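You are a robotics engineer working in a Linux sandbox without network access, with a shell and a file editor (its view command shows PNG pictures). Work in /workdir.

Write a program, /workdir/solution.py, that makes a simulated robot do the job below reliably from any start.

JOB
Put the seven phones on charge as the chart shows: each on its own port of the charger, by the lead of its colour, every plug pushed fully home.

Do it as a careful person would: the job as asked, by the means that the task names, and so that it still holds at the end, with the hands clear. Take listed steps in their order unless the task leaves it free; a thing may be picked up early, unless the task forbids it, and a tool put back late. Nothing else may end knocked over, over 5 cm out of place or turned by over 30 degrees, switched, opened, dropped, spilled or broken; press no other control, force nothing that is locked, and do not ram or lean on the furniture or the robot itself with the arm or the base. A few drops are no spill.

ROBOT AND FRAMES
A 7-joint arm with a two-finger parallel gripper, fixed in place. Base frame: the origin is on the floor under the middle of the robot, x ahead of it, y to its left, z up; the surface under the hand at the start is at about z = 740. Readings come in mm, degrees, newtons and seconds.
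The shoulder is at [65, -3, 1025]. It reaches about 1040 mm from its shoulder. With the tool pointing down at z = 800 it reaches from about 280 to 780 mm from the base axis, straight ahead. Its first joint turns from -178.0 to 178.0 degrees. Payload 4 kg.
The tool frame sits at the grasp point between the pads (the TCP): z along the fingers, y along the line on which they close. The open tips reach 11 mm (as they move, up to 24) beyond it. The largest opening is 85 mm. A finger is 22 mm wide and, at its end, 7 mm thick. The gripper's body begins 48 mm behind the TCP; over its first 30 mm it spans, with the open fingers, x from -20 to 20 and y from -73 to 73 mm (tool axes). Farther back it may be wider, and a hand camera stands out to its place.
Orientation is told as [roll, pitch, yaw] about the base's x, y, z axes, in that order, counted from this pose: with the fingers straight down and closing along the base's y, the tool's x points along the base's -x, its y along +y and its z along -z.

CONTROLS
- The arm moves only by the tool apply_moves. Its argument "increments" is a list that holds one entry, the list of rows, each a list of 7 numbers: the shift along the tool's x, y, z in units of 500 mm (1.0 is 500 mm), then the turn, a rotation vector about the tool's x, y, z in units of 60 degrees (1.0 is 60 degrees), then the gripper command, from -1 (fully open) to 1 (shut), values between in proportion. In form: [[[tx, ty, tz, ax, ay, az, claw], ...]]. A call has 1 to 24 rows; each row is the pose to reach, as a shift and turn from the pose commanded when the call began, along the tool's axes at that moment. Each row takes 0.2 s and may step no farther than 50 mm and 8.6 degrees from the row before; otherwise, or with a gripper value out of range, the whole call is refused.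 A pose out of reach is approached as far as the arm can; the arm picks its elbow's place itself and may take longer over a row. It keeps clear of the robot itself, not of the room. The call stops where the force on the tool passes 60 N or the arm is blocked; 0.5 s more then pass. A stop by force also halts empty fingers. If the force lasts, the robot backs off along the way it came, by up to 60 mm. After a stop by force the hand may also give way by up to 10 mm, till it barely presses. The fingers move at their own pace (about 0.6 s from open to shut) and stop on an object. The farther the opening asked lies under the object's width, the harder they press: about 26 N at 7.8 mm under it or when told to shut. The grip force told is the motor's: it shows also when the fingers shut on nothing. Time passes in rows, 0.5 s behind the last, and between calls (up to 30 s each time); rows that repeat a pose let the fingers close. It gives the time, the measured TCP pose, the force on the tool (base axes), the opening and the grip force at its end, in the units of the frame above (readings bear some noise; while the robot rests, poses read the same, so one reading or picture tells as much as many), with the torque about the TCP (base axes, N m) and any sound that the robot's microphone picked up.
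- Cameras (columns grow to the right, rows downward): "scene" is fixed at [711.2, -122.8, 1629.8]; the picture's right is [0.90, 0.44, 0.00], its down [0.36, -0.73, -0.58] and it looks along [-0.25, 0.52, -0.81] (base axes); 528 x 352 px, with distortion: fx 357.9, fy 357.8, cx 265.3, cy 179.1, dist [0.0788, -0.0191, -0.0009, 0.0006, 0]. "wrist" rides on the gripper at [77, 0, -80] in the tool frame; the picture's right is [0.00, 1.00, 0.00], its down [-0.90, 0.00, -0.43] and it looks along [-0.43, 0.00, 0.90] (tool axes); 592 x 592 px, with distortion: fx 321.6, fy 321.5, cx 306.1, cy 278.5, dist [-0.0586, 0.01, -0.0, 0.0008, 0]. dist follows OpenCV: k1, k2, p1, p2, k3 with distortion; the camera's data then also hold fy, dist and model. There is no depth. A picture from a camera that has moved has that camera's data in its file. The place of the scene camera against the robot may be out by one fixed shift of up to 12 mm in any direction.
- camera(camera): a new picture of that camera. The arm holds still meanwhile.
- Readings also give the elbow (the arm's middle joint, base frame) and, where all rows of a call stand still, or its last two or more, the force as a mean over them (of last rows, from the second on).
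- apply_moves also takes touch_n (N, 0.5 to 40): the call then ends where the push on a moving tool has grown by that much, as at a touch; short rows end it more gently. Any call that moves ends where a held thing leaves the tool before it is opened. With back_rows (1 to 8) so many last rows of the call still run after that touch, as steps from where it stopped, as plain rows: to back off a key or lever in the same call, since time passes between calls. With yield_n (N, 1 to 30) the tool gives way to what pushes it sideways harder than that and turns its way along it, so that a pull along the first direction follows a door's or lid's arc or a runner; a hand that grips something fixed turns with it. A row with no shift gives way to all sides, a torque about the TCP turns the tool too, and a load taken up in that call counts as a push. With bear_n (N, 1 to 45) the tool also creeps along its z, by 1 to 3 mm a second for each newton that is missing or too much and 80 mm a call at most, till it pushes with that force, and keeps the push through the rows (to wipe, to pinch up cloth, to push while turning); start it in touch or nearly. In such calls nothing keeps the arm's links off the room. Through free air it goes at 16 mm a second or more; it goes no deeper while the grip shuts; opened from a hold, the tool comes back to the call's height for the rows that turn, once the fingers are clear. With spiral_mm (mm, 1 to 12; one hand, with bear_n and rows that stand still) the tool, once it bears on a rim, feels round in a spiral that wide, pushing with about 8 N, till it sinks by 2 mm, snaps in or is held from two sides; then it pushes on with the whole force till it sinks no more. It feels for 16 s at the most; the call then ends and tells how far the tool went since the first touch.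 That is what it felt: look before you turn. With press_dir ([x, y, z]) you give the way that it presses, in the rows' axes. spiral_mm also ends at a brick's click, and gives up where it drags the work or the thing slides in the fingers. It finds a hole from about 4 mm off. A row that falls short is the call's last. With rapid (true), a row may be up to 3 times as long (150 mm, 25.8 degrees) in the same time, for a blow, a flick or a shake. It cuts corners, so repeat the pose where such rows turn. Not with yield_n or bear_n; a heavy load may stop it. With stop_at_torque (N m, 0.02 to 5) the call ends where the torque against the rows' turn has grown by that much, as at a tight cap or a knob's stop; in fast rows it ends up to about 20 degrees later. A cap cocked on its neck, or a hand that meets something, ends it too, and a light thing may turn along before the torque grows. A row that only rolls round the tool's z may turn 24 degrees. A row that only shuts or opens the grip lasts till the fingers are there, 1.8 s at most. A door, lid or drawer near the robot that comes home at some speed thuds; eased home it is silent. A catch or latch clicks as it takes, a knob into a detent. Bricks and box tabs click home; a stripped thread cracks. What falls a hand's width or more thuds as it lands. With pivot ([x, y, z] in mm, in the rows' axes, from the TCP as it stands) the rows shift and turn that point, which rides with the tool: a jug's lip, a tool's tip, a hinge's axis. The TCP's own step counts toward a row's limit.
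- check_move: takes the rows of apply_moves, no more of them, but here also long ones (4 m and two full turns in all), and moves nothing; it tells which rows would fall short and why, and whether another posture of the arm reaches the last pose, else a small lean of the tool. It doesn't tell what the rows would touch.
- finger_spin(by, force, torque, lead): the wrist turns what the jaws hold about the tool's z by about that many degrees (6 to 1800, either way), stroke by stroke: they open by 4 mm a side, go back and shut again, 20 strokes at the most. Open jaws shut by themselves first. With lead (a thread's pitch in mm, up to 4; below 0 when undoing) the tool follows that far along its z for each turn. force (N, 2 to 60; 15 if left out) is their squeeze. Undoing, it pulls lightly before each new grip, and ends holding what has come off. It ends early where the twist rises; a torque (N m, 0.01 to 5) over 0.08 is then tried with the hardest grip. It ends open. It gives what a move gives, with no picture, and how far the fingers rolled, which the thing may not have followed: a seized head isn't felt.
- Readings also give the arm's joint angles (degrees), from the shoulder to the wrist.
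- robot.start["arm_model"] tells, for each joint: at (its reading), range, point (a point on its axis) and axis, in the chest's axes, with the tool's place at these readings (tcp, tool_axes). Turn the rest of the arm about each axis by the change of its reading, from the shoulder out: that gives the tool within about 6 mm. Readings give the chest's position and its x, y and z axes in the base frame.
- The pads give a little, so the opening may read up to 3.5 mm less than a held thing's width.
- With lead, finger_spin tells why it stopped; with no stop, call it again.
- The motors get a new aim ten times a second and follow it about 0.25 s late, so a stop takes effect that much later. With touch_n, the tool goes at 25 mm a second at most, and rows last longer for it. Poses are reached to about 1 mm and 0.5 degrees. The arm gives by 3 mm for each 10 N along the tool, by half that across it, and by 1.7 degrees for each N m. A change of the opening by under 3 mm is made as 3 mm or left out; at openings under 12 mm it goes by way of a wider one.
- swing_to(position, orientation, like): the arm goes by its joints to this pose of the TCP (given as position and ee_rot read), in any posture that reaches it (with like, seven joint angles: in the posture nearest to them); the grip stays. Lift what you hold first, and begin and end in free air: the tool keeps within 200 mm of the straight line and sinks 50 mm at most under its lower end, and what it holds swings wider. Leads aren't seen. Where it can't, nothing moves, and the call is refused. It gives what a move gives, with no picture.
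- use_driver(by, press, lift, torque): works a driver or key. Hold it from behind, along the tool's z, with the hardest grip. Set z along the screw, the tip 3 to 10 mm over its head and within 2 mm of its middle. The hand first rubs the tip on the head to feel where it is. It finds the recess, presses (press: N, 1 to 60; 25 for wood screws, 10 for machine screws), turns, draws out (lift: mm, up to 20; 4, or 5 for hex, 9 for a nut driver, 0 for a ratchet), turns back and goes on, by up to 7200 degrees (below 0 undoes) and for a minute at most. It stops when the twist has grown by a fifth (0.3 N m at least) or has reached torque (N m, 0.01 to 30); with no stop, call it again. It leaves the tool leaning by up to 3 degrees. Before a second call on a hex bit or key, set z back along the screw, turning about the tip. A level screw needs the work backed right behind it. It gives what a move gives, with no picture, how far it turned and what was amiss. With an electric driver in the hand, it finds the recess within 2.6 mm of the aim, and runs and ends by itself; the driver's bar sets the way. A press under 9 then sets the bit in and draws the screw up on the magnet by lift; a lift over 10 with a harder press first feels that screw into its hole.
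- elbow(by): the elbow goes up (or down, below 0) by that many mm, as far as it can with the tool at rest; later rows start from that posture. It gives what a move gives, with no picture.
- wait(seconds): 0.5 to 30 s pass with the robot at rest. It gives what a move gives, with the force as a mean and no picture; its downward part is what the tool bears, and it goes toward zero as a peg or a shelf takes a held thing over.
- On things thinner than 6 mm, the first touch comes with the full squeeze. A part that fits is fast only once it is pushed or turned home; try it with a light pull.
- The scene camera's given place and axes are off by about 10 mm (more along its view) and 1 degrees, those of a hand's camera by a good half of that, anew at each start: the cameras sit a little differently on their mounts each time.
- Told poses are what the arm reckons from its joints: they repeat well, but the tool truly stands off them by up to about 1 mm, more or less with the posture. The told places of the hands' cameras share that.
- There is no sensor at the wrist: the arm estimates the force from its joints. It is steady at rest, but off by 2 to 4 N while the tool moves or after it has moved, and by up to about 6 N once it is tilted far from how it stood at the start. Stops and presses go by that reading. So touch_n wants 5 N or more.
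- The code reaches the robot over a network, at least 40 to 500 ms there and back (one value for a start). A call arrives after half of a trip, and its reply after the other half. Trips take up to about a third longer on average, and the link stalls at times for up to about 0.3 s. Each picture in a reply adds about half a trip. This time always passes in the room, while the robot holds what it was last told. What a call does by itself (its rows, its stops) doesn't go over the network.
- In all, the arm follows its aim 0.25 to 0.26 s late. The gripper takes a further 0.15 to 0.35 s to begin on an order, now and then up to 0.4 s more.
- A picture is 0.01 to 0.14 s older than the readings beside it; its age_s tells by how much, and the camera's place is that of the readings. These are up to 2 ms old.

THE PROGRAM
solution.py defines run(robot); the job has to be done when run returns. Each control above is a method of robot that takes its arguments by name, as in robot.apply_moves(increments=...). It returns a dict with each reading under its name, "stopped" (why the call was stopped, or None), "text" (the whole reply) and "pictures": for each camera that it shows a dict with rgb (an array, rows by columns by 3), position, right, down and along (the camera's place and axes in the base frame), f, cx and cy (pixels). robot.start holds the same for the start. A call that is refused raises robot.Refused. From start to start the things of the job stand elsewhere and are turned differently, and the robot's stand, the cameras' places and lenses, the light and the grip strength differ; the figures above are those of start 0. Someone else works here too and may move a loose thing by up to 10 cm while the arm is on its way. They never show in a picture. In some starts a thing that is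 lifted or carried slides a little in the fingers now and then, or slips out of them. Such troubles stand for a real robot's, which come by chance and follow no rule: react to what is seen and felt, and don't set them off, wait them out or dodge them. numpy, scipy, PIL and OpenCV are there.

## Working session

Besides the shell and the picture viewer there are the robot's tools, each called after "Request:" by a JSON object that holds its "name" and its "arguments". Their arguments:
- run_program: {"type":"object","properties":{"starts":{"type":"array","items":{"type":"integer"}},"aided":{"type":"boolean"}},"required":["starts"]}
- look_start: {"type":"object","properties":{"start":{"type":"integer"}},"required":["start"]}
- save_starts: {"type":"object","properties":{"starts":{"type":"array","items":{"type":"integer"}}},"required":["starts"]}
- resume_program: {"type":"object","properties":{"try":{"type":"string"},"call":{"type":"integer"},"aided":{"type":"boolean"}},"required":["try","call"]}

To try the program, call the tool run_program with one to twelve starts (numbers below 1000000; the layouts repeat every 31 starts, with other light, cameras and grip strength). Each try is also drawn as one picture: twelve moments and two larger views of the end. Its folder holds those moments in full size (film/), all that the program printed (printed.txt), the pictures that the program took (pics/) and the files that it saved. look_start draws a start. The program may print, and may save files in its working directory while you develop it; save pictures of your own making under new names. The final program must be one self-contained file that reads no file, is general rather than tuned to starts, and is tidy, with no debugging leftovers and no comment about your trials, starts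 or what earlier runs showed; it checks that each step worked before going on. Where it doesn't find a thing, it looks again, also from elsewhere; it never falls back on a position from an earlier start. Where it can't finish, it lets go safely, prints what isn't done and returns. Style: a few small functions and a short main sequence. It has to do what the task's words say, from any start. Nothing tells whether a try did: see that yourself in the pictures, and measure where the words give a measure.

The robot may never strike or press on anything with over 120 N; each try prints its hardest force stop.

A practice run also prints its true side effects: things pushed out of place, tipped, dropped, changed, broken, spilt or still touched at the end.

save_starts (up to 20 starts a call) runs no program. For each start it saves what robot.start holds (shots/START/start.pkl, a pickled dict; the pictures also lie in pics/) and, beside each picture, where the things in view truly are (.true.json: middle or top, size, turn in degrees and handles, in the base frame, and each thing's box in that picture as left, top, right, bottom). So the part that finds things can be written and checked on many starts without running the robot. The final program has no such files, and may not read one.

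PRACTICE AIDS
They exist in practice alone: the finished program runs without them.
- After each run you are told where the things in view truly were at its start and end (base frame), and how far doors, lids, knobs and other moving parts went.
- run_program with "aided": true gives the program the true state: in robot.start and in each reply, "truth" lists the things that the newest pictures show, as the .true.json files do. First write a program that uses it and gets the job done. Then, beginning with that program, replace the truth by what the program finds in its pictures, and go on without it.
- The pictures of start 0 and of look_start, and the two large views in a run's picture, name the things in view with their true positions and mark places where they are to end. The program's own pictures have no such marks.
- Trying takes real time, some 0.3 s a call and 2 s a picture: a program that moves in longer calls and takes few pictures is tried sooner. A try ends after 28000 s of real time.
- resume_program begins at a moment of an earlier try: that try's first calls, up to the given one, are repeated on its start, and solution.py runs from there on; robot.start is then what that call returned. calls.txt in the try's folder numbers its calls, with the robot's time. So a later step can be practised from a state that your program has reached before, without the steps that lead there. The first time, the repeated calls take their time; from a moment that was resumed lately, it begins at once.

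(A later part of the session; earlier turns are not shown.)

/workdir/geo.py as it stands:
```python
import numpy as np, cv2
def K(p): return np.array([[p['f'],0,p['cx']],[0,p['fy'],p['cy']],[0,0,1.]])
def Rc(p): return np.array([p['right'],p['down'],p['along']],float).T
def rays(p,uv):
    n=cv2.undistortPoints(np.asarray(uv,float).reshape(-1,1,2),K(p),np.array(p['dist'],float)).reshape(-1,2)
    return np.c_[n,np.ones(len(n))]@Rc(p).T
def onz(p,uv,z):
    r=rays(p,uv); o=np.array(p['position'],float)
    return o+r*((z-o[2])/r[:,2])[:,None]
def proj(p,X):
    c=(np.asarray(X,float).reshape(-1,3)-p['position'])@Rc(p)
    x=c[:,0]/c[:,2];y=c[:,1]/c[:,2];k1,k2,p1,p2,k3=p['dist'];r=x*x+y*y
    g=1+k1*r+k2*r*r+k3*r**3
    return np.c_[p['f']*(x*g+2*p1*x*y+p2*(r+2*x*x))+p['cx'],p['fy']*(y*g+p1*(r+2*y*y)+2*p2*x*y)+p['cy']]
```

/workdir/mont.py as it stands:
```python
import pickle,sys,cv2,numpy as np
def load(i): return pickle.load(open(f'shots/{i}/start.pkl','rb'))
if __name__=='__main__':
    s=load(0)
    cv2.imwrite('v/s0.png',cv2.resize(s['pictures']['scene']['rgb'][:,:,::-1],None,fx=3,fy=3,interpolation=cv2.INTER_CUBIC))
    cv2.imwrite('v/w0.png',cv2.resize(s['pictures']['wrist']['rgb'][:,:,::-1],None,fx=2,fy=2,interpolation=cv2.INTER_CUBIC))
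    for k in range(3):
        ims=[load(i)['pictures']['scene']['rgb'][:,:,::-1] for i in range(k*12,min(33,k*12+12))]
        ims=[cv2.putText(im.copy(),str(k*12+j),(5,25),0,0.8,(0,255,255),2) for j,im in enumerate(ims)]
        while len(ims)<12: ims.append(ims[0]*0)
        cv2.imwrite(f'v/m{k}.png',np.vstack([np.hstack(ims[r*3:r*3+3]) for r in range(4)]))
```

```bash
cd /workdir; cat > mot.py <<'E'
import numpy as np
from scipy.spatial.transform import Rotation as Rot
R0=np.diag([-1.,1.,-1.])
def rot_of(r): return Rot.from_euler('xyz',r['ee_rot'],degrees=True).as_matrix()@R0
def tool_R(yaw,pitch=0.,roll=0.):
    return Rot.from_euler('xyz',[roll,pitch,yaw],degrees=True).as_matrix()@R0
class Arm:
    def __init__(s,robot):
        s.robot=robot; s.r=robot.start; s.sync(); s.claw=-1.
    def sync(s):
        s.p=np.array(s.r['position'],float); s.R=rot_of(s.r)
    def rows(s,p,R,step=45.,turn=8.,claw=None):
        d=s.R.T@(np.asarray(p,float)-s.p); w=Rot.from_matrix(s.R.T@R).as_rotvec(degrees=True)
        n=max(1,int(np.ceil(max(np.linalg.norm(d)/step,np.linalg.norm(w)/turn))))
        return d,w,n
    def go(s,p,R=None,claw=None,step=45.,turn=8.,hold=0,**kw):
        R=s.R if R is None else R
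        if claw is not None: s.claw=claw
        while True:
            d,w,n=s.rows(p,R,step,turn)
            m=min(n,24-hold)
            rows=[list(d*(i/n)/500)+list(w*(i/n)/60)+[s.claw] for i in range(1,m+1)]
            rows+= [rows[-1]]*hold
            s.r=s.robot.apply_moves(increments=[rows],**kw)
            if s.r['stopped']:
                s.sync(); return s.r
            s.p=s.p+s.R@d*(m/n); s.R=s.R@Rot.from_rotvec(w*m/n,degrees=True).as_matrix()
            if m==n: return s.r
    def pic(s,cam='wrist'):
        r=s.robot.camera(camera=cam); return r['pictures'][cam]
E
cat > solution.py <<'E'
import sys; sys.path.insert(0,'/workdir')
import numpy as np, pickle
from scipy.spatial.transform import Rotation as Rot
exec(open('/workdir/mot.py').read()) if False else None
E
cat mot.py > solution.py; cat >> solution.py <<'E'
import pickle
def run(robot):
    a=Arm(robot)
    C=np.array([526.,447,740]); yaw=45.
    f=np.array([np.cos(np.radians(yaw)),np.sin(np.radians(yaw)),0]); l=np.array([-f[1],f[0],0]); z=np.array([0,0,1.])
    out=[]
    for (u,v,h,pi) in [(300,-60,200,0),(400,-40,60,0),(300,-40,60,0),(200,-40,60,0),(120,-40,60,0),(50,-40,60,0),(0,-40,60,0),(0,-30,90,-25),(-50,-40,60,0),(-150,-40,60,0),(-250,-40,60,0),(-320,-40,60,0)]:
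        r=a.go(C+u*l+v*f+h*z,tool_R(yaw,pi))
        print(r['text']); print(list(r.keys()), list(r['pictures'].keys()))
        out.append(a.pic())
    pickle.dump(out,open('views.pkl','wb'))
E
```

```text
(no output)
```

Request:
{"name": "run_program", "arguments": {"starts": [0]}}

```text
start 0: the program ran to its end; ended at 23 s after 24 calls; force stops 0; side effects: none; picture: runs/003_start0/film.png
truly, at the start (base frame, mm): white phone lead middle [73.0, 573.0, 742.0]; wide white plug middle [179.0, 594.0, 744.0], turned -67.0 degrees; small white plug middle [161.0, 634.0, 744.0], turned -67.0 degrees; red phone lead middle [186.0, 542.0, 742.0]; wide red plug middle [293.0, 548.0, 744.0], turned -75.0 degrees; small red plug middle [281.0, 590.0, 744.0], turned -75.0 degrees; yellow phone lead middle [324.0, 431.0, 742.0]; wide yellow plug middle [396.0, 514.0, 744.0], turned -32.0 degrees; round yellow plug middle [358.0, 534.0, 744.0], turned -30.0 degrees; blue phone lead middle [369.0, 388.0, 744.0]; wide blue plug middle [473.0, 416.0, 744.0], turned -64.0 degrees; small blue plug middle [452.0, 456.0, 744.0], turned -65.0 degrees; orange phone lead middle [450.0, 320.0, 742.0]; wide orange plug middle [539.0, 381.0, 744.0], turned -67.0 degrees; small orange plug middle [556.0, 340.0, 744.0], turned -67.0 degrees; green phone lead middle [509.0, 182.0, 743.0]
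truly, at the end (base frame, mm): white phone lead middle [73.0, 573.0, 742.0]; wide white plug middle [179.0, 594.0, 744.0], turned -67.0 degrees; small white plug middle [161.0, 634.0, 744.0], turned -67.0 degrees; red phone lead middle [186.0, 542.0, 742.0]; wide red plug middle [293.0, 548.0, 744.0], turned -75.0 degrees; small red plug middle [281.0, 590.0, 744.0], turned -75.0 degrees; yellow phone lead middle [324.0, 431.0, 742.0]; wide yellow plug middle [396.0, 514.0, 744.0], turned -32.0 degrees; round yellow plug middle [358.0, 534.0, 744.0], turned -30.0 degrees; blue phone lead middle [369.0, 388.0, 744.0]; wide blue plug middle [473.0, 416.0, 744.0], turned -64.0 degrees; small blue plug middle [452.0, 456.0, 744.0], turned -65.0 degrees; orange phone lead middle [450.0, 320.0, 742.0]; small orange plug middle [556.0, 340.0, 744.0], turned -67.0 degrees; green phone lead middle [509.0, 182.0, 743.0]; wide green plug middle [593.0, 250.0, 744.0], turned -63.0 degrees
.7]
joints allow a turn about the tool's z of: [360.0, -20.0]
chest position: [-0.0, 0.1, 1024.8]
chest axes: [[1.0, 0.0, 0.0], [0.0, 1.0, 0.0], [0.0, 0.0, 1.0]]
['stopped', 'text', 't', 'position', 'ee_rot', 'wrist_force', 'wrist_torque', 'gripper_width', 'grip_force', 'joint angles', 'elbow', "joints allow a turn about the tool's z of", 'chest position', 'chest axes', 'pictures'] []
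t: 18.0
position: [603.8, 313.6, 800.6]
ee_rot: [0.1, -0.1, 45.0]
wrist_force: [-0.8, 1.6, 1.1]
wrist_torque: [-0.07, -0.12, 0.13]
gripper_width: 85.1
grip_force: 0.0
joint angles: [14.4, 62.0, -38.0, 60.8, 35.8, 67.6, 175.2]
elbow: [419.8, 85.0, 1226.2]
joints allow a turn about the tool's z of: [360.0, 0.0]
chest position: [-0.0, 0.1, 1024.8]
chest axes: [[1.0, -0.0001, 0.0], [0.0001, 1.0, -0.0001], [0.0, 0.0001, 1.0]]
['stopped', 'text', 't', 'position', 'ee_rot', 'wrist_force', 'wrist_torque', 'gripper_width', 'grip_force', 'joint angles', 'elbow', "joints allow a turn about the tool's z of", 'chest position', 'chest axes', 'pictures'] []
t: 20.6
position: [674.1, 243.4, 799.8]
ee_rot: [0.0, 0.0, 45.1]
wrist_force: [-0.5, -0.1, 1.1]
wrist_torque: [-0.02, -0.15, -0.02]
gripper_width: 85.1
grip_force: 0.0
joint angles: [1.7, 79.6, -79.9, 49.2, 75.6, 89.2, 175.2]
elbow: [473.1, 1.2, 1106.9]
joints allow a turn about the tool's z of: [360.0, 0.0]
chest position: [-0.0, 0.1, 1024.8]
chest axes: [[1.0, 0.0, 0.0], [0.0, 1.0, 0.0], [0.0, 0.0, 1.0]]
['stopped', 'text', 't', 'position', 'ee_rot', 'wrist_force', 'wrist_torque', 'gripper_width', 'grip_force', 'joint angles', 'elbow', "joints allow a turn about the tool's z of", 'chest position', 'chest axes', 'pictures'] []
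t: 22.2
position: [680.3, 237.0, 800.1]
ee_rot: [0.0, -0.2, 45.0]
wrist_force: [-1.3, 0.2, -0.1]
wrist_torque: [0.06, -0.26, 0.12]
gripper_width: 85.1
grip_force: 0.0
joint angles: [1.5, 85.3, -95.1, 48.1, 89.9, 96.7, 175.2]
elbow: [478.9, -1.9, 1065.0]
out of reach, approached as far as the arm can: row 1 (row 1: joint 7 at its end (1 is at the shoulder); short by 26.0 mm and 0.0 degrees)
joints allow a turn about the tool's z of: [350.0, 0.0]
chest position: [-0.0, 0.1, 1024.8]
chest axes: [[1.0, 0.0, 0.0], [0.0, 1.0, 0.0], [0.0, 0.0, 1.0]]
['stopped', 'text', 't', 'position', 'ee_rot', 'wrist_force', 'wrist_torque', 'gripper_width', 'grip_force', 'joint angles', 'elbow', 'out of reach, approached as far as the arm can', "joints allow a turn about the tool's z of", 'chest position', 'chest axes', 'pictures'] []
```

```bash
cd /workdir; ls -R runs/003_start0 | head -60; cat runs/003_start0/calls.txt; grep -E "joint angles|position|allow" runs/003_start0/printed.txt | grep -v chest | cut -c1-150
```

```text
runs/003_start0:
calls.txt
film
film.png
pics
printed.txt
solution.py
views.pkl

runs/003_start0/film:
00_0s.png
01_0s.png
02_6s.png
03_6s.png
04_11s.png
05_11s.png
06_17s.png
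07_17s.png
08_22s.png
09_22s.png
10_23s.png
11_23s.png

runs/003_start0/pics:
000_scene.json
000_scene.png
000_wrist.json
000_wrist.png
002_wrist.json
002_wrist.png
004_wrist.json
004_wrist.png
007_wrist.json
007_wrist.png
009_wrist.json
009_wrist.png
011_wrist.json
011_wrist.png
014_wrist.json
014_wrist.png
016_wrist.json
016_wrist.png
018_wrist.json
018_wrist.png
021_wrist.json
021_wrist.png
023_wrist.json
023_wrist.png
025_wrist.json
025_wrist.png
028_wrist.json
028_wrist.png
1 2.4 s apply_moves
2 2.6 s camera
3 4.2 s apply_moves
4 4.4 s camera
5 5.8 s apply_moves
6 6.0 s camera
7 8.0 s apply_moves
8 8.2 s camera
9 9.5 s apply_moves
10 9.6 s camera
11 10.9 s apply_moves
12 11.1 s camera
13 12.3 s apply_moves
14 12.5 s camera
15 14.1 s apply_moves
16 14.2 s camera
17 16.5 s apply_moves
18 16.7 s camera
19 18.0 s apply_moves
20 18.2 s camera
21 20.6 s apply_moves
22 20.7 s camera
23 22.2 s apply_moves
24 22.4 s camera
position: [271.0, 616.6, 939.8]
joint angles: [67.2, 54.1, -12.3, 41.0, 10.0, 85.5, 149.9]
joints allow a turn about the tool's z of: [350.0, -30.0]
position: [213.9, 701.5, 800.4]
joint angles: [75.8, 74.9, -11.4, 20.4, 11.1, 85.1, 145.3]
joints allow a turn about the tool's z of: [330.0, -30.0]
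position: [284.4, 630.6, 800.4]
joint angles: [66.5, 63.2, -10.9, 47.4, 10.2, 69.9, 150.2]
joints allow a turn about the tool's z of: [350.0, -30.0]
position: [355.7, 560.5, 800.4]
joint angles: [57.0, 58.0, -12.1, 59.6, 11.5, 63.4, 156.5]
joints allow a turn about the tool's z of: [360.0, -30.0]
position: [412.2, 503.5, 799.7]
joint angles: [49.4, 55.4, -11.8, 65.5, 11.1, 60.0, 163.3]
joints allow a turn about the tool's z of: [360.0, -30.0]
position: [461.7, 454.3, 799.7]
joint angles: [41.0, 54.9, -15.7, 67.7, 14.8, 59.2, 167.3]
joints allow a turn about the tool's z of: [360.0, -30.0]
position: [497.4, 419.3, 799.5]
joint angles: [33.7, 55.7, -21.2, 67.7, 20.1, 60.0, 168.7]
joints allow a turn about the tool's z of: [360.0, -20.0]
position: [504.2, 426.2, 830.0]
joint angles: [32.3, 42.3, -17.2, 97.0, 32.7, 19.3, 153.6]
joints allow a turn about the tool's z of: [360.0, -50.0]
position: [533.5, 383.8, 800.7]
joint angles: [26.9, 57.0, -26.3, 66.5, 25.0, 61.7, 170.5]
joints allow a turn about the tool's z of: [360.0, -20.0]
position: [603.8, 313.6, 800.6]
joint angles: [14.4, 62.0, -38.0, 60.8, 35.8, 67.6, 175.2]
joints allow a turn about the tool's z of: [360.0, 0.0]
position: [674.1, 243.4, 799.8]
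joint angles: [1.7, 79.6, -79.9, 49.2, 75.6, 89.2, 175.2]
joints allow a turn about the tool's z of: [360.0, 0.0]
position: [680.3, 237.0, 800.1]
joint angles: [1.5, 85.3, -95.1, 48.1, 89.9, 96.7, 175.2]
joints allow a turn about the tool's z of: [350.0, 0.0]
```

View /workdir/runs/003_start0/film.png

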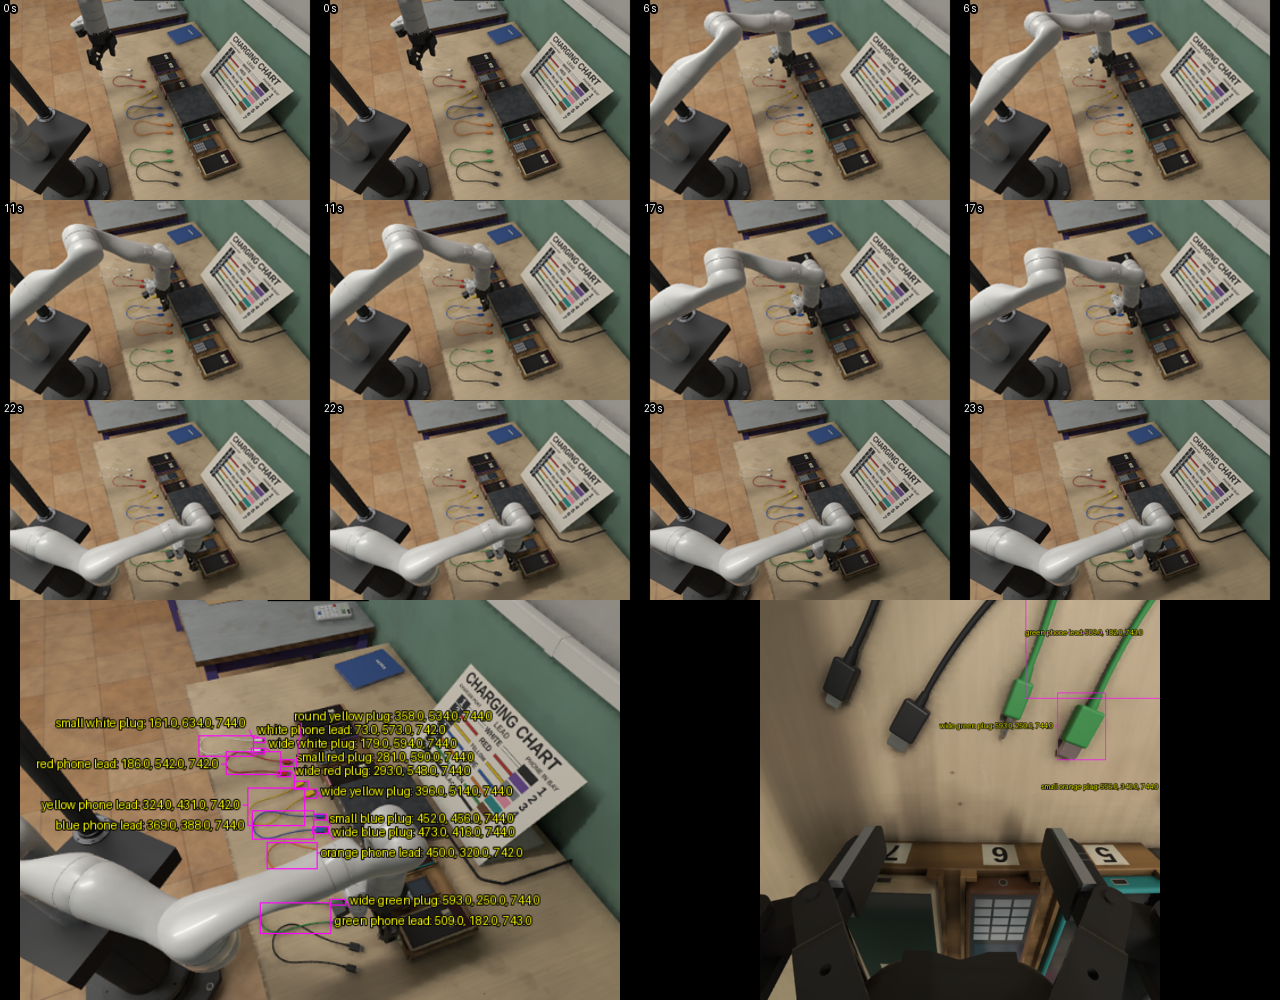

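```bash
cd /workdir; python3 - <<'E'
import pickle,cv2,numpy as np
V=pickle.load(open('runs/003_start0/views.pkl','rb'))
ims=[cv2.flip(v['rgb'][:,:,::-1],-1) for v in V]
cv2.imwrite('v/a.png',np.vstack([np.hstack(ims[0:3]),np.hstack(ims[3:6])]))
cv2.imwrite('v/b.png',np.vstack([np.hstack(ims[6:9]),np.hstack(ims[9:12])]))
E
```

```text
(no output)
```

View /workdir/v/a.png

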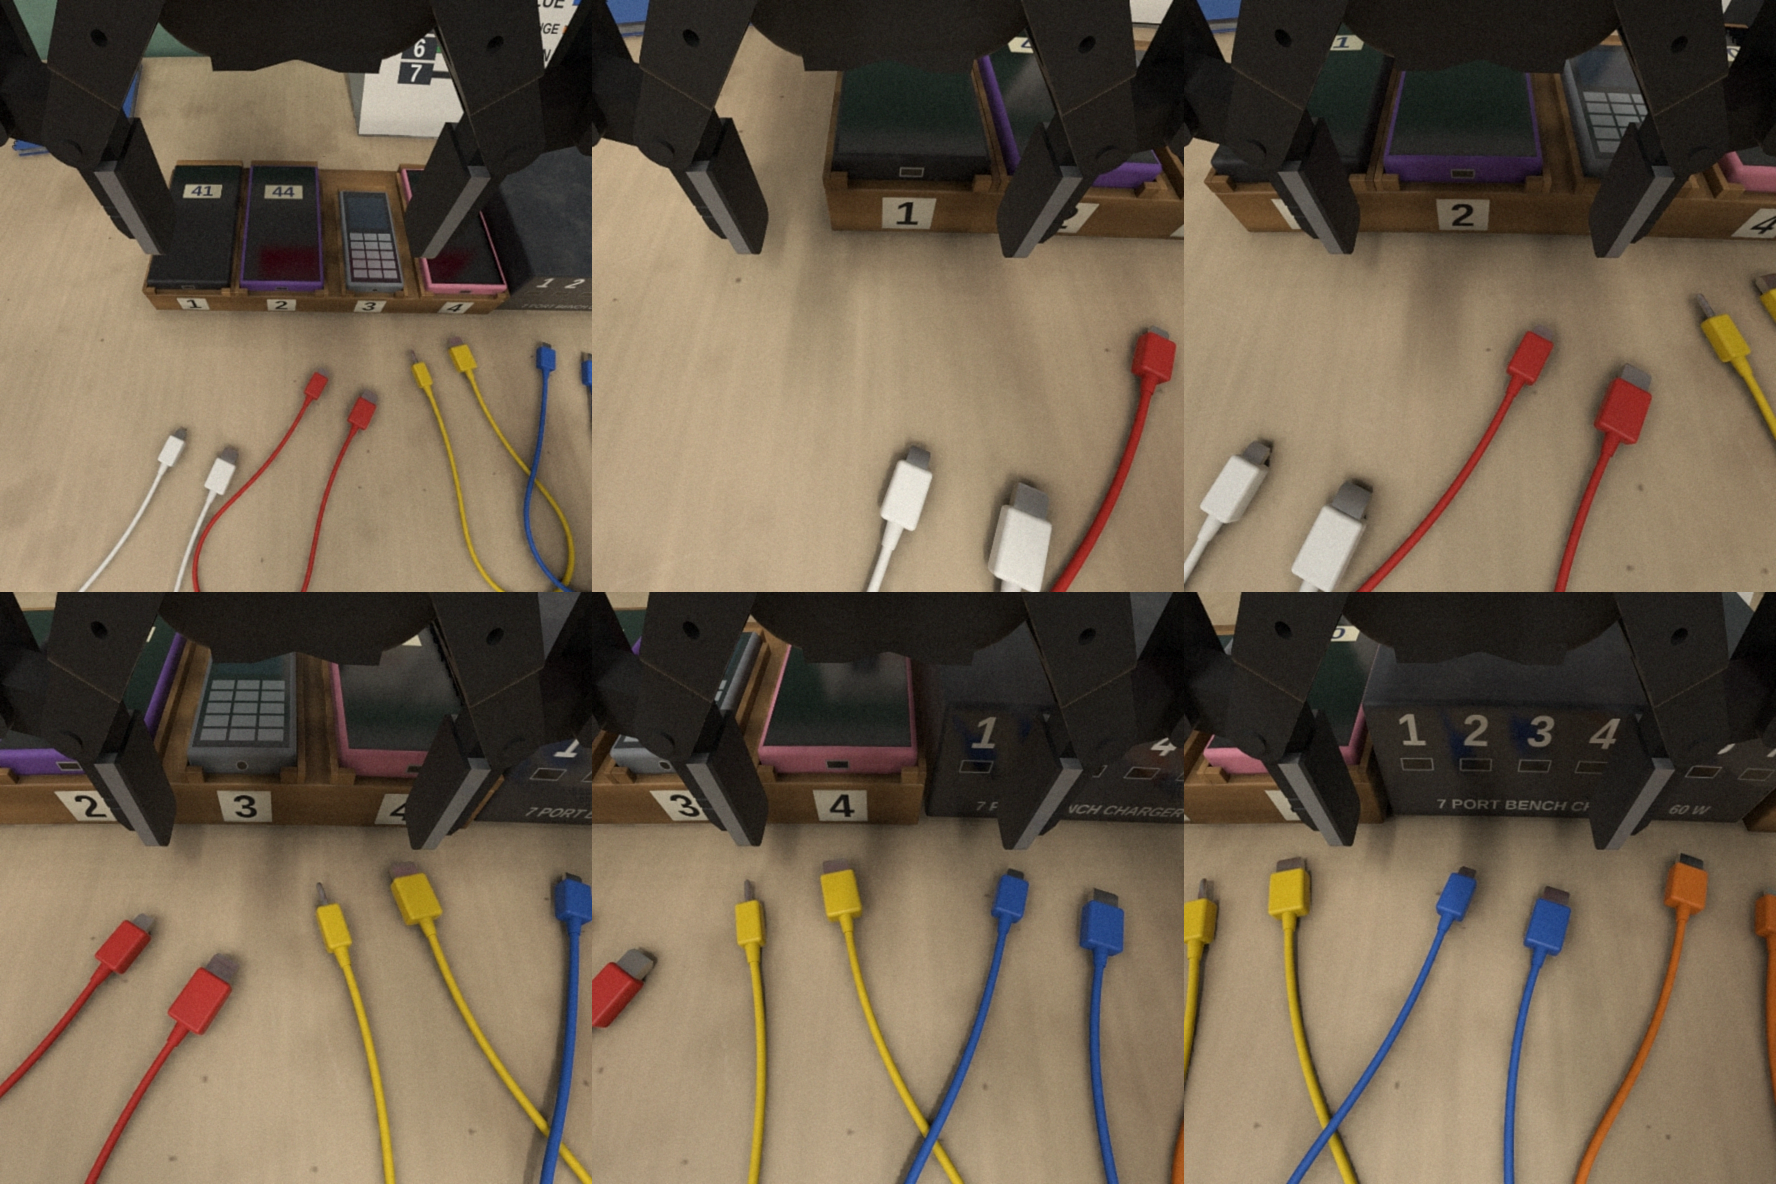

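View /workdir/v/b.png

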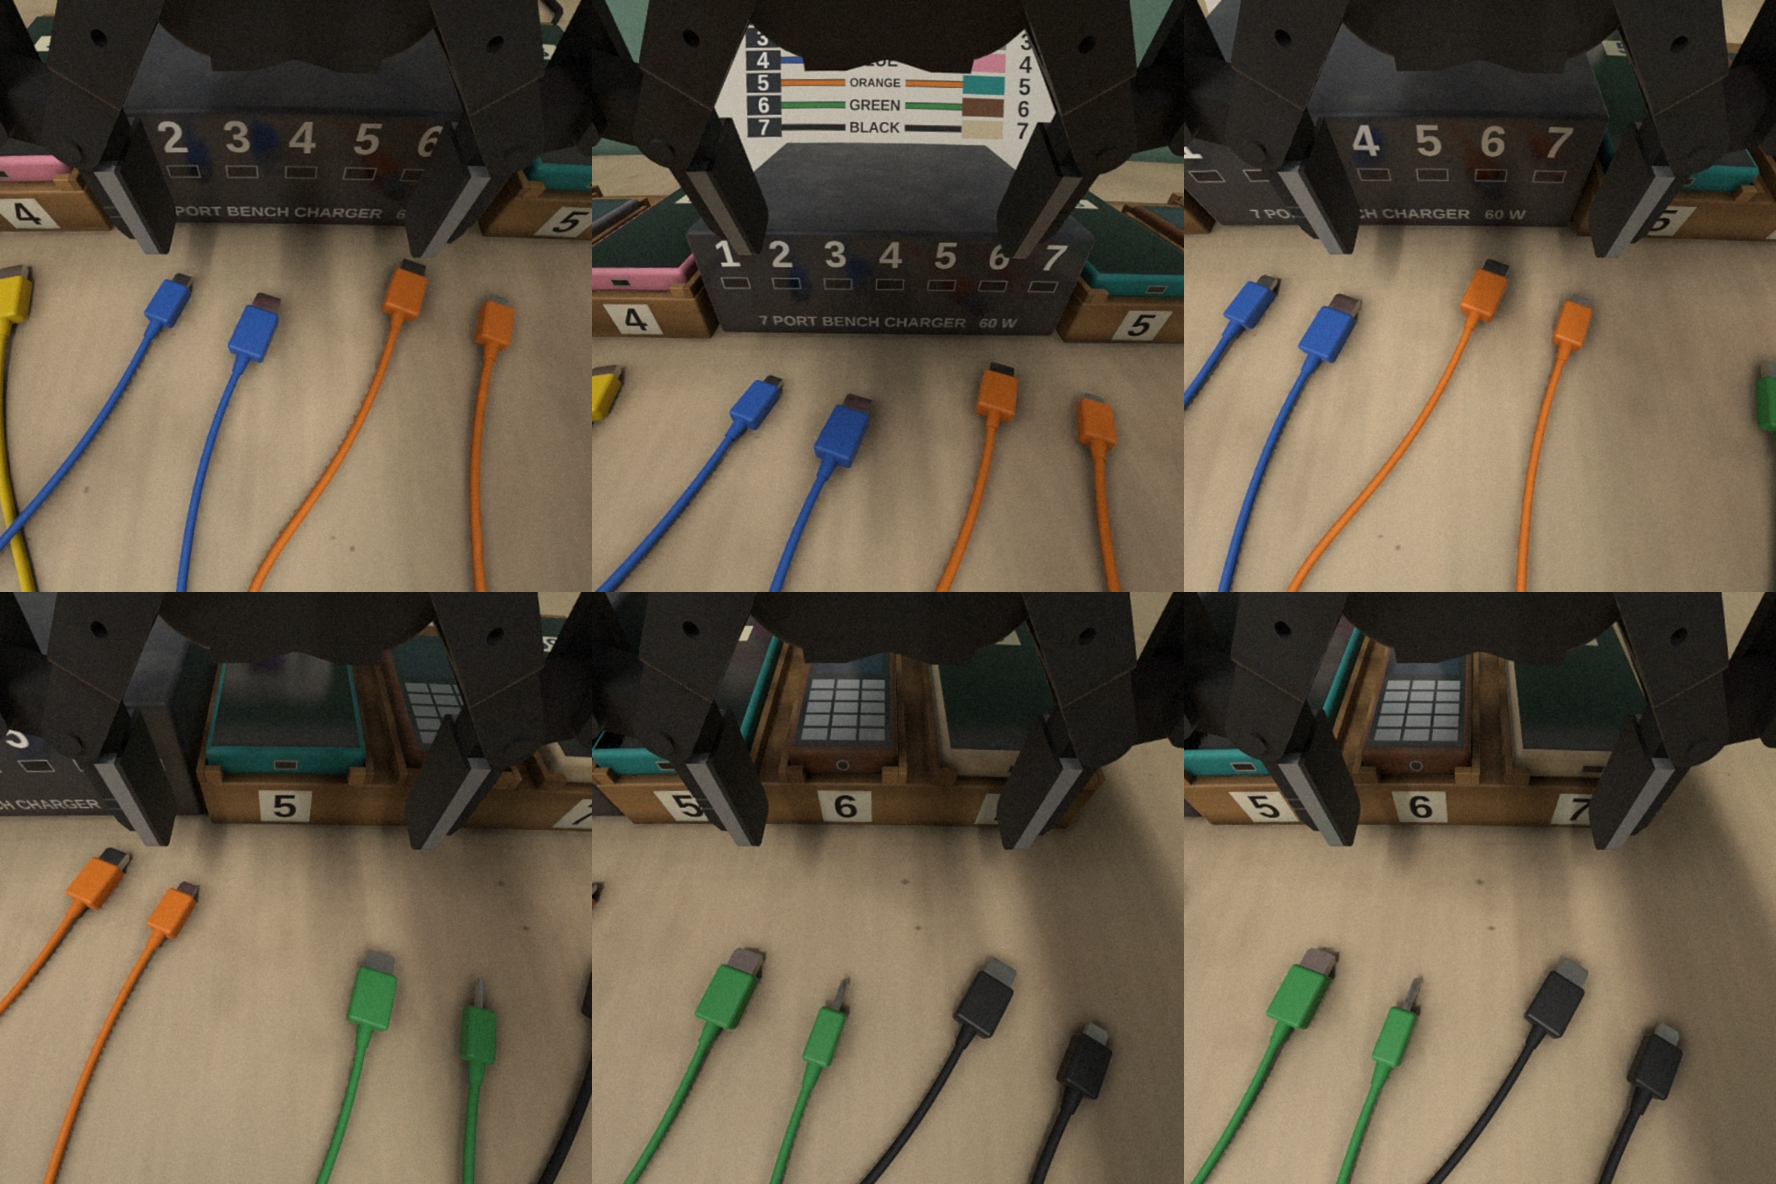

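```bash
cd /workdir; python3 - <<'E'
import pickle,cv2,numpy as np
from mont import load
from mot import *
from geo import *
ims=[]
for i in range(33):
    s=load(i);w=s['pictures']['wrist'];R=rot_of(s)
    t=R.T@(w['position']-np.array(s['position'])); Q=R.T@Rc(w)
    print(i,np.round(t,1),np.round(Rot.from_matrix(Q).as_euler('xyz',degrees=True),2),w['f'],w['fy'],w['cx'],w['cy'],w['dist'],s['gripper_width'])
    ims.append(w['rgb'][:,:,::-1])
cv2.imwrite('v/a.png',np.vstack([np.hstack(ims[r*3:r*3+3]) for r in range(3)]))
E
```

```text
0 [ 76.6   0.7 -80.6] [-2.548e+01  4.000e-02  8.997e+01] 321.6 321.5 306.1 278.5 [-0.0586  0.01   -0.      0.0008  0.    ] 85.1
1 [ 76.    0.5 -80.9] [-2.547e+01  9.000e-02  9.008e+01] 321.6 321.5 306.1 278.5 [-0.0586  0.01   -0.      0.0008  0.    ] 85.0
2 [ 76.1   0.6 -80.4] [-2.545e+01 -1.000e-02  9.005e+01] 321.6 321.5 306.1 278.5 [-0.0586  0.01   -0.      0.0008  0.    ] 85.1
3 [ 77.5  -1.  -81. ] [-2.554e+01  6.000e-02  9.003e+01] 321.6 321.5 306.1 278.5 [-0.0586  0.01   -0.      0.0008  0.    ] 85.1
4 [ 77.8   0.4 -80.7] [-2.545e+01 -3.000e-02  8.993e+01] 321.6 321.5 306.1 278.5 [-0.0586  0.01   -0.      0.0008  0.    ] 85.2
5 [ 77.4   0.8 -80.4] [-25.49   0.    90.01] 321.6 321.5 306.1 278.5 [-0.0586  0.01   -0.      0.0008  0.    ] 85.3
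6 [ 77.6   0.3 -80.2] [-2.553e+01  4.000e-02  9.007e+01] 321.6 321.5 306.1 278.5 [-0.0586  0.01   -0.      0.0008  0.    ] 85.1
7 [ 76.7   0.8 -80.7] [-2.551e+01 -4.000e-02  9.004e+01] 321.6 321.5 306.1 278.5 [-0.0586  0.01   -0.      0.0008  0.    ] 85.3
8 [ 75.7  -0.8 -80.7] [-25.5   -0.1   89.99] 321.6 321.5 306.1 278.5 [-0.0586  0.01   -0.      0.0008  0.    ] 85.1
9 [ 76.4   0.4 -80.6] [-2.547e+01 -1.000e-02  8.993e+01] 321.6 321.5 306.1 278.5 [-0.0586  0.01   -0.      0.0008  0.    ] 85.3
10 [ 77.6   0.7 -80.2] [-25.38  -0.11  90.07] 321.6 321.5 306.1 278.5 [-0.0586  0.01   -0.      0.0008  0.    ] 85.2
11 [ 76.7  -0.7 -80.7] [-2.550e+01 -8.000e-02  9.006e+01] 321.6 321.5 306.1 278.5 [-0.0586  0.01   -0.      0.0008  0.    ] 85.1
12 [ 76.8   1.2 -80.5] [-2.552e+01 -3.000e-02  9.003e+01] 321.6 321.5 306.1 278.5 [-0.0586  0.01   -0.      0.0008  0.    ] 85.1
13 [ 78.3   0.3 -80.3] [-25.5    0.11  90.08] 321.6 321.5 306.1 278.5 [-0.0586  0.01   -0.      0.0008  0.    ] 85.2
14 [ 76.3   0.2 -80.3] [-25.54   0.11  90.06] 321.6 321.5 306.1 278.5 [-0.0586  0.01   -0.      0.0008  0.    ] 85.2
15 [ 77.8   0.2 -80.4] [-25.51  -0.    89.99] 321.6 321.5 306.1 278.5 [-0.0586  0.01   -0.      0.0008  0.    ] 85.1
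16 [ 76.5   0.8 -80.6] [-2.552e+01 -9.000e-02  9.007e+01] 321.6 321.5 306.1 278.5 [-0.0586  0.01   -0.      0.0008  0.    ] 85.2
17 [ 76.5   0.9 -80.5] [-2.542e+01 -6.000e-02  9.003e+01] 321.6 321.5 306.1 278.5 [-0.0586  0.01   -0.      0.0008  0.    ] 85.3
18 [ 75.8  -0.4 -80.7] [-2.542e+01  4.000e-02  9.009e+01] 321.6 321.5 306.1 278.5 [-0.0586  0.01   -0.      0.0008  0.    ] 85.2
19 [ 75.9  -0.2 -80.6] [-2.554e+01  2.000e-02  8.993e+01] 321.6 321.5 306.1 278.5 [-0.0586  0.01   -0.      0.0008  0.    ] 85.2
20 [ 78.    0.2 -80.7] [-2.549e+01 -7.000e-02  8.998e+01] 321.6 321.5 306.1 278.5 [-0.0586  0.01   -0.      0.0008  0.    ] 85.1
21 [ 77.9   0.9 -80.6] [-25.43  -0.    90.  ] 321.6 321.5 306.1 278.5 [-0.0586  0.01   -0.      0.0008  0.    ] 85.3
22 [ 77.2   0.9 -80.6] [-2.552e+01 -7.000e-02  9.004e+01] 321.6 321.5 306.1 278.5 [-0.0586  0.01   -0.      0.0008  0.    ] 85.2
23 [ 75.9  -0.7 -81. ] [-25.47  -0.16  90.  ] 321.6 321.5 306.1 278.5 [-0.0586  0.01   -0.      0.0008  0.    ] 85.1
24 [ 76.8   0.7 -80.7] [-2.557e+01 -5.000e-02  9.000e+01] 321.6 321.5 306.1 278.5 [-0.0586  0.01   -0.      0.0008  0.    ] 85.1
25 [ 76.1  -0.8 -79.8] [-2.549e+01 -6.000e-02  8.998e+01] 321.6 321.5 306.1 278.5 [-0.0586  0.01   -0.      0.0008  0.    ] 85.1
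26 [ 74.4   0.  -77.6] [-2.547e+01  2.000e-02  9.009e+01] 321.6 321.5 306.1 278.5 [-0.0586  0.01   -0.      0.0008  0.    ] 85.1
27 [ 77.8   0.  -80.7] [-2.553e+01 -2.000e-02  9.002e+01] 321.6 321.5 306.1 278.5 [-0.0586  0.01   -0.      0.0008  0.    ] 85.2
28 [ 76.5   0.9 -80.2] [-2.557e+01  4.000e-02  8.995e+01] 321.6 321.5 306.1 278.5 [-0.0586  0.01   -0.      0.0008  0.    ] 85.1
29 [ 77.6   1.2 -80.6] [-25.5   -0.15  89.96] 321.6 321.5 306.1 278.5 [-0.0586  0.01   -0.      0.0008  0.    ] 85.2
30 [ 77.    0.8 -80.4] [-2.541e+01 -1.000e-02  8.998e+01] 321.6 321.5 306.1 278.5 [-0.0586  0.01   -0.      0.0008  0.    ] 85.1
31 [ 77.5  -0.5 -80.6] [-2.545e+01  5.000e-02  9.009e+01] 321.6 321.5 306.1 278.5 [-0.0586  0.01   -0.      0.0008  0.    ] 85.1
32 [ 77.7   0.7 -80.4] [-2.549e+01  9.000e-02  9.003e+01] 321.6 321.5 306.1 278.5 [-0.0586  0.01   -0.      0.0008  0.    ] 85.1
```

View /workdir/v/a.png

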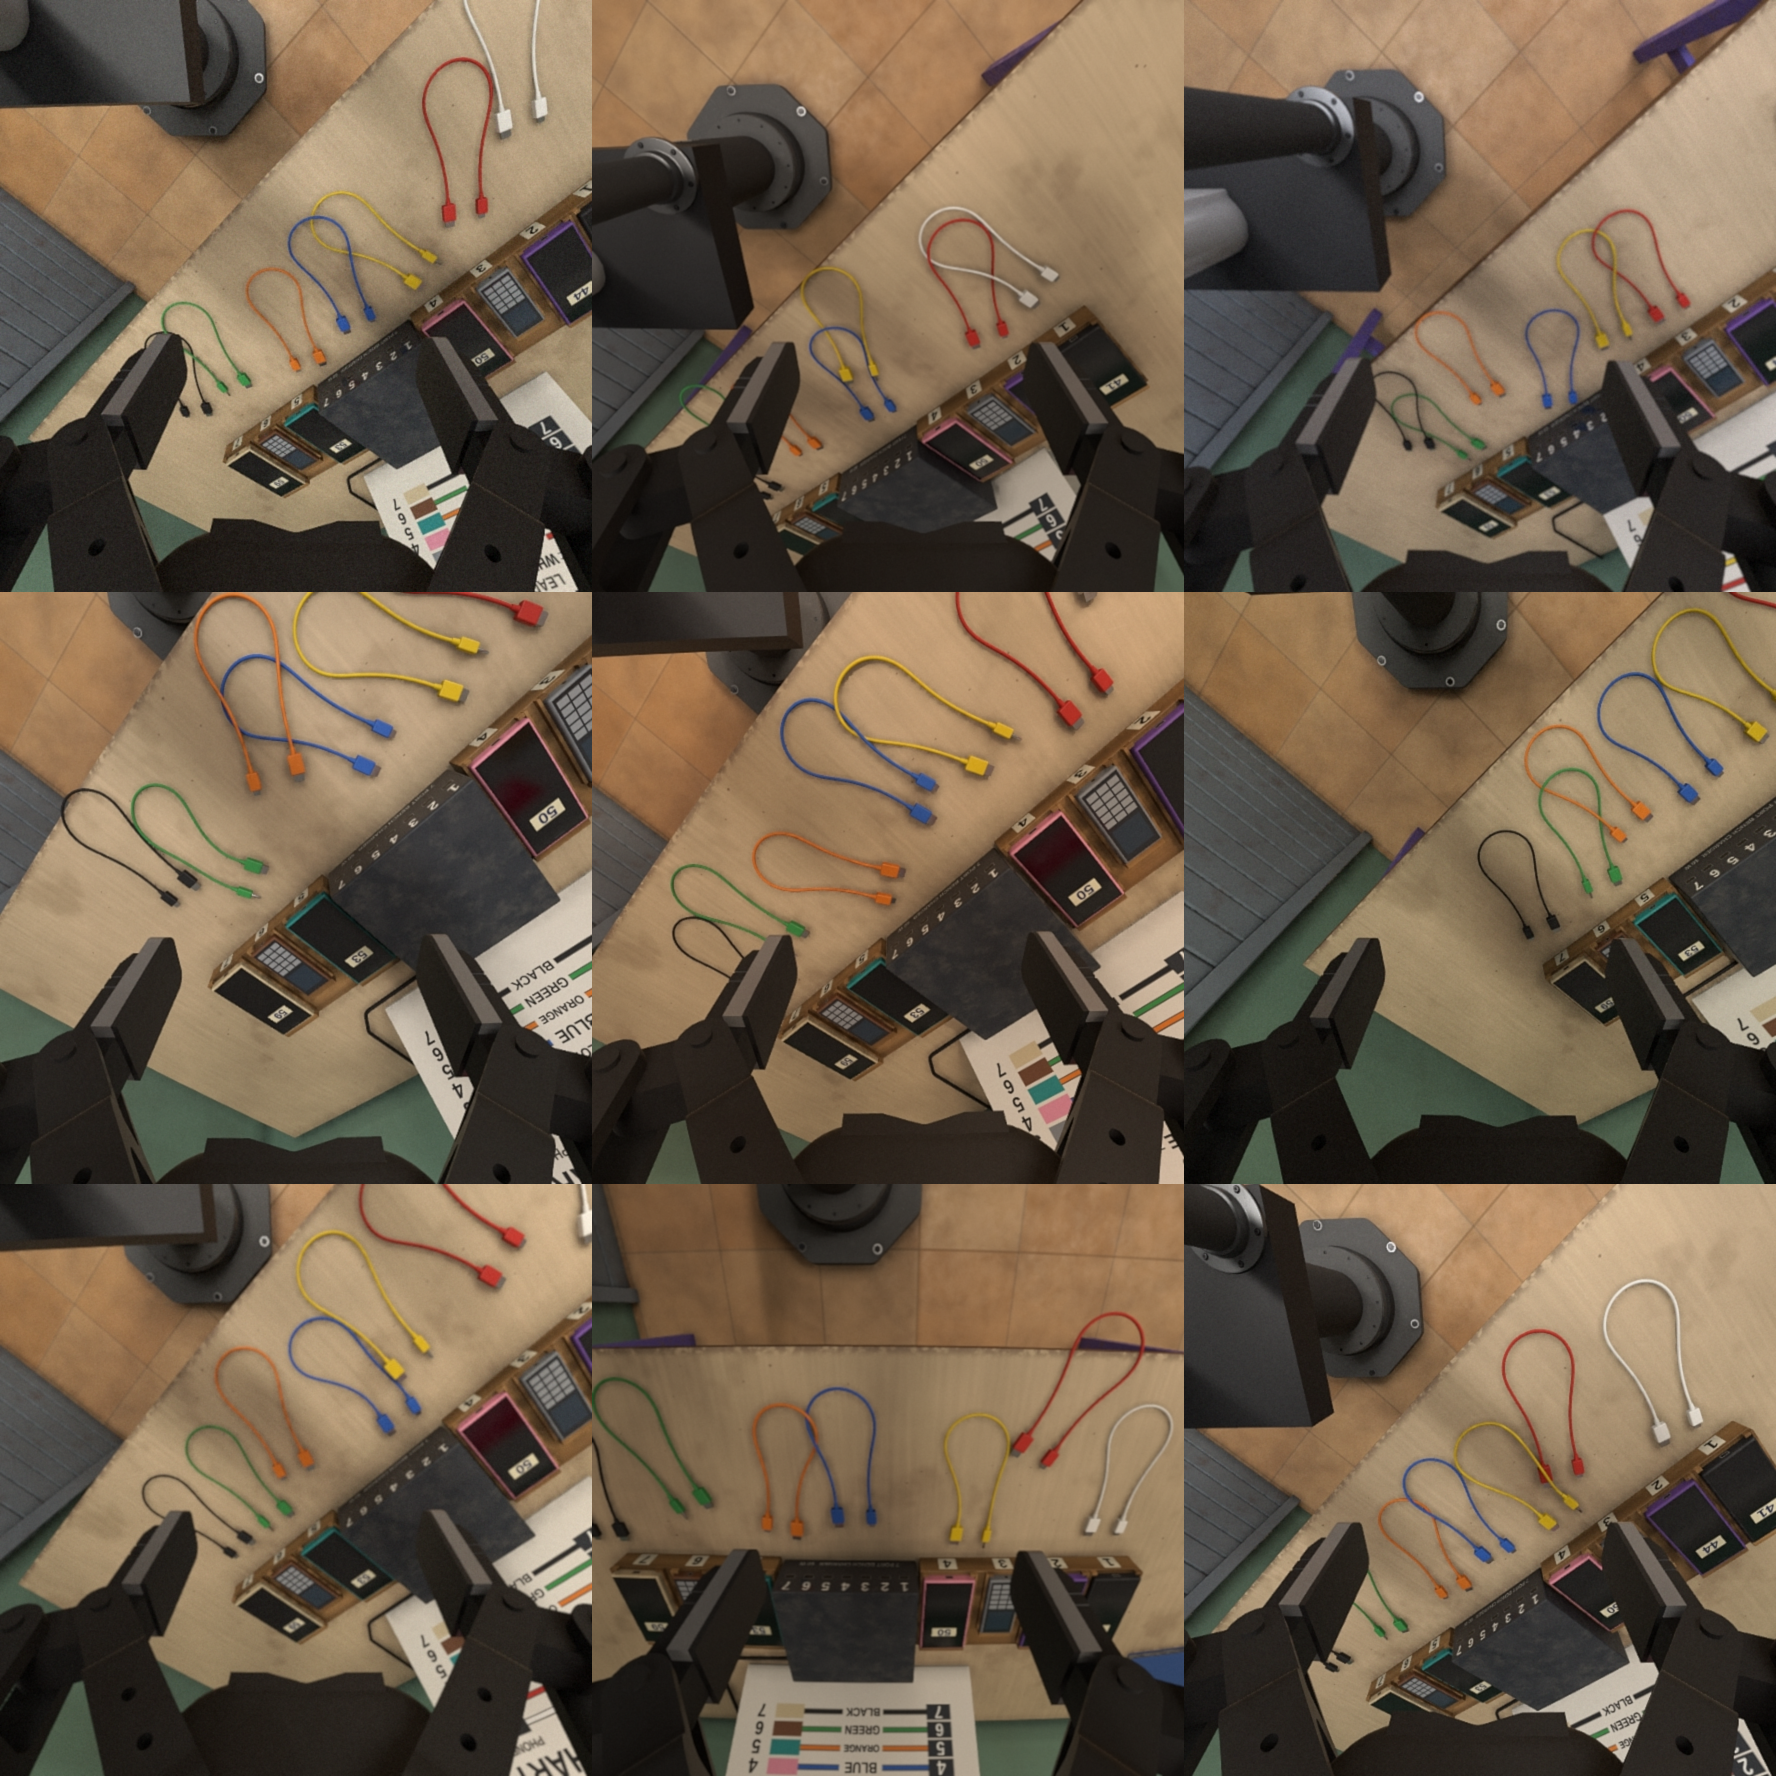

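```bash
cd /workdir; cat mot.py > solution.py; cat >> solution.py <<'E'
import pickle
def run(robot):
    a=Arm(robot)
    C=np.array([526.,447,740]); yaw=45.
    f=np.array([np.cos(np.radians(yaw)),np.sin(np.radians(yaw)),0]); l=np.array([-f[1],f[0],0]); z=np.array([0,0,1.])
    out=[]
    def snap(tag):
        r=robot.camera(camera='wrist'); out.append((tag,a.p.copy(),a.R.copy(),r))
        print(tag,np.round(np.array(r['position'])-a.p,1),np.round(Rot.from_matrix(rot_of(r)@a.R.T).as_rotvec(degrees=True),2),r['joint angles'],r['wrist_force'],r['gripper_width'])
    T=C+30*z
    def look(dy,pi,ro,d,off=0.):
        R=tool_R(yaw+dy,pi,ro)
        cam=np.array([77,0,-80.]); al=np.array([-0.43,0,0.903])
        a.go(T+off*l-R@(cam+al*d),R); snap((dy,pi,ro,d,off))
    for v in [(0,0,0,300),(0,-20,0,300),(0,-20,0,220),(-30,-20,0,220),(-55,-15,0,220),(-30,-30,0,220),(-10,-35,0,220),(-10,-20,20,220),(-10,-20,-20,220),(-10,-20,0,220,80),(-10,-20,0,220,-60)]:
        look(*v)
    a.go(C+520*l-200*f+130*z,tool_R(yaw))
    a.go(C+520*l-150*f+50*z,tool_R(yaw,10))
    for c in (-1,-0.5,0,0.3,0.5,0.62,0.75,1):
        a.go(a.p,claw=c,hold=3); snap(('claw',c))
    a.go(C-100*f+130*z,tool_R(yaw),claw=-1)
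    a.go(C-40*f+70*z,tool_R(yaw))
    for d in [(0.3,0,0)]*3+[(-0.3,0,0)]*4+[(0,0,0.3)]*3+[(0,0,-0.3)]*4+[(0,0.3,0)]*3+[(0,-0.3,0)]*3:
        r=a.go(a.p+np.array(d)); print(d,np.round(a.p,1),r['position'],r['ee_rot'],r['joint angles'],r['wrist_force'])
    r=robot.elbow(by=-80); print(r['text'])
    for d in [(0,0,50),(0,0,-50),(-50,0,0),(50,0,0)]:
        r=a.go(a.p+np.array(d)); print(d,np.round(a.p,1),r['position'],r['ee_rot'],r['joint angles'],r['elbow'])
    a.go(a.p+100*z)
    j=list(r['joint angles']); j[6]=-160; j[2]=30; j[0]+=30; j[4]=-30
    r=robot.swing_to(position=list(a.p),orientation=[0,0,45],like=j); print(r['text'])
    a.r=r; a.sync()
    for d in [(0,0,50),(0,0,-50),(-50,0,0),(50,0,0)]:
        r=a.go(a.p+np.array(d)); print(d,np.round(a.p,1),r['position'],r['ee_rot'],r['joint angles'],r['elbow'])
    for v in [(0,-20,0,220),(30,-20,0,220),(55,-15,0,220),(30,-30,0,220)]:
        look(*v)
    pickle.dump(out,open('views.pkl','wb'))
E
```

```text
(no output)
```

Request:
{"name": "run_program", "arguments": {"starts": [0]}}

```text
start 0: the program crashed; ended at 2 s after 2 calls; force stops 0; side effects: none; picture: runs/004_start0/film.png
truly, at the start (base frame, mm): white phone lead middle [73.0, 573.0, 742.0]; wide white plug middle [179.0, 594.0, 744.0], turned -67.0 degrees; small white plug middle [161.0, 634.0, 744.0], turned -67.0 degrees; red phone lead middle [186.0, 542.0, 742.0]; wide red plug middle [293.0, 548.0, 744.0], turned -75.0 degrees; small red plug middle [281.0, 590.0, 744.0], turned -75.0 degrees; yellow phone lead middle [324.0, 431.0, 742.0]; wide yellow plug middle [396.0, 514.0, 744.0], turned -32.0 degrees; round yellow plug middle [358.0, 534.0, 744.0], turned -30.0 degrees; blue phone lead middle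 [369.0, 388.0, 744.0]; wide blue plug middle [473.0, 416.0, 744.0], turned -64.0 degrees; small blue plug middle [452.0, 456.0, 744.0], turned -65.0 degrees; orange phone lead middle [450.0, 320.0, 742.0]; wide orange plug middle [539.0, 381.0, 744.0], turned -67.0 degrees; small orange plug middle [556.0, 340.0, 744.0], turned -67.0 degrees; green phone lead middle [509.0, 182.0, 743.0]
truly, at the end (base frame, mm): white phone lead middle [73.0, 573.0, 742.0]; wide white plug middle [179.0, 594.0, 744.0], turned -67.0 degrees; small white plug middle [161.0, 634.0, 744.0], turned -67.0 degrees; red phone lead middle [186.0, 542.0, 742.0]; wide red plug middle [293.0, 548.0, 744.0], turned -75.0 degrees; small red plug middle [281.0, 590.0, 744.0], turned -75.0 degrees; yellow phone lead middle [324.0, 431.0, 742.0]; wide yellow plug middle [396.0, 514.0, 744.0], turned -32.0 degrees; round yellow plug middle [358.0, 534.0, 744.0], turned -30.0 degrees; blue phone lead middle [369.0, 388.0, 744.0]; wide blue plug middle [473.0, 416.0, 744.0], turned -64.0 degrees; small blue plug middle [452.0, 456.0, 744.0], turned -65.0 degrees; orange phone lead middle [450.0, 320.0, 742.0]; wide orange plug middle [539.0, 381.0, 744.0], turned -67.0 degrees; small orange plug middle [556.0, 340.0, 744.0], turned -67.0 degrees; green phone lead middle [509.0, 182.0, 743.0]
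Traceback (most recent call last):
  File "solution.py", line 46, in run
    look(*v)
    ~~~~^^^^
  File "solution.py", line 44, in look
    a.go(T+off*l-R@(cam+al*d),R); snap((dy,pi,ro,d,off))
                                  ~~~~^^^^^^^^^^^^^^^^^^
  File "solution.py", line 39, in snap
    print(tag,np.round(np.array(r['position'])-a.p,1),np.round(Rot.from_matrix(rot_of(r)@a.R.T).as_rotvec(degrees=True),2),r['joint angles'],r['wrist_force'],r['gripper_width'])
                                ~^^^^^^^^^^^^
KeyError: 'position'
```

```bash
cd /workdir; cat $(ls -d runs/* | tail -1)/printed.txt
```

```text
Traceback (most recent call last):
  File "solution.py", line 46, in run
    look(*v)
    ~~~~^^^^
  File "solution.py", line 44, in look
    a.go(T+off*l-R@(cam+al*d),R); snap((dy,pi,ro,d,off))
                                  ~~~~^^^^^^^^^^^^^^^^^^
  File "solution.py", line 39, in snap
    print(tag,np.round(np.array(r['position'])-a.p,1),np.round(Rot.from_matrix(rot_of(r)@a.R.T).as_rotvec(degrees=True),2),r['joint angles'],r['wrist_force'],r['gripper_width'])
                                ~^^^^^^^^^^^^
KeyError: 'position'
```

```bash
cd /workdir; python3 - <<'E'
s=open('solution.py').read()
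s=s.replace("r=robot.camera(camera='wrist'); out.append((tag,a.p.copy(),a.R.copy(),r))","q=robot.camera(camera='wrist'); r=dict(a.r); r['pictures']=q['pictures']; r['ctext']=q['text']; out.append((tag,a.p.copy(),a.R.copy(),r))")
open('solution.py','w').write(s)
E
```

```text
(no output)
```

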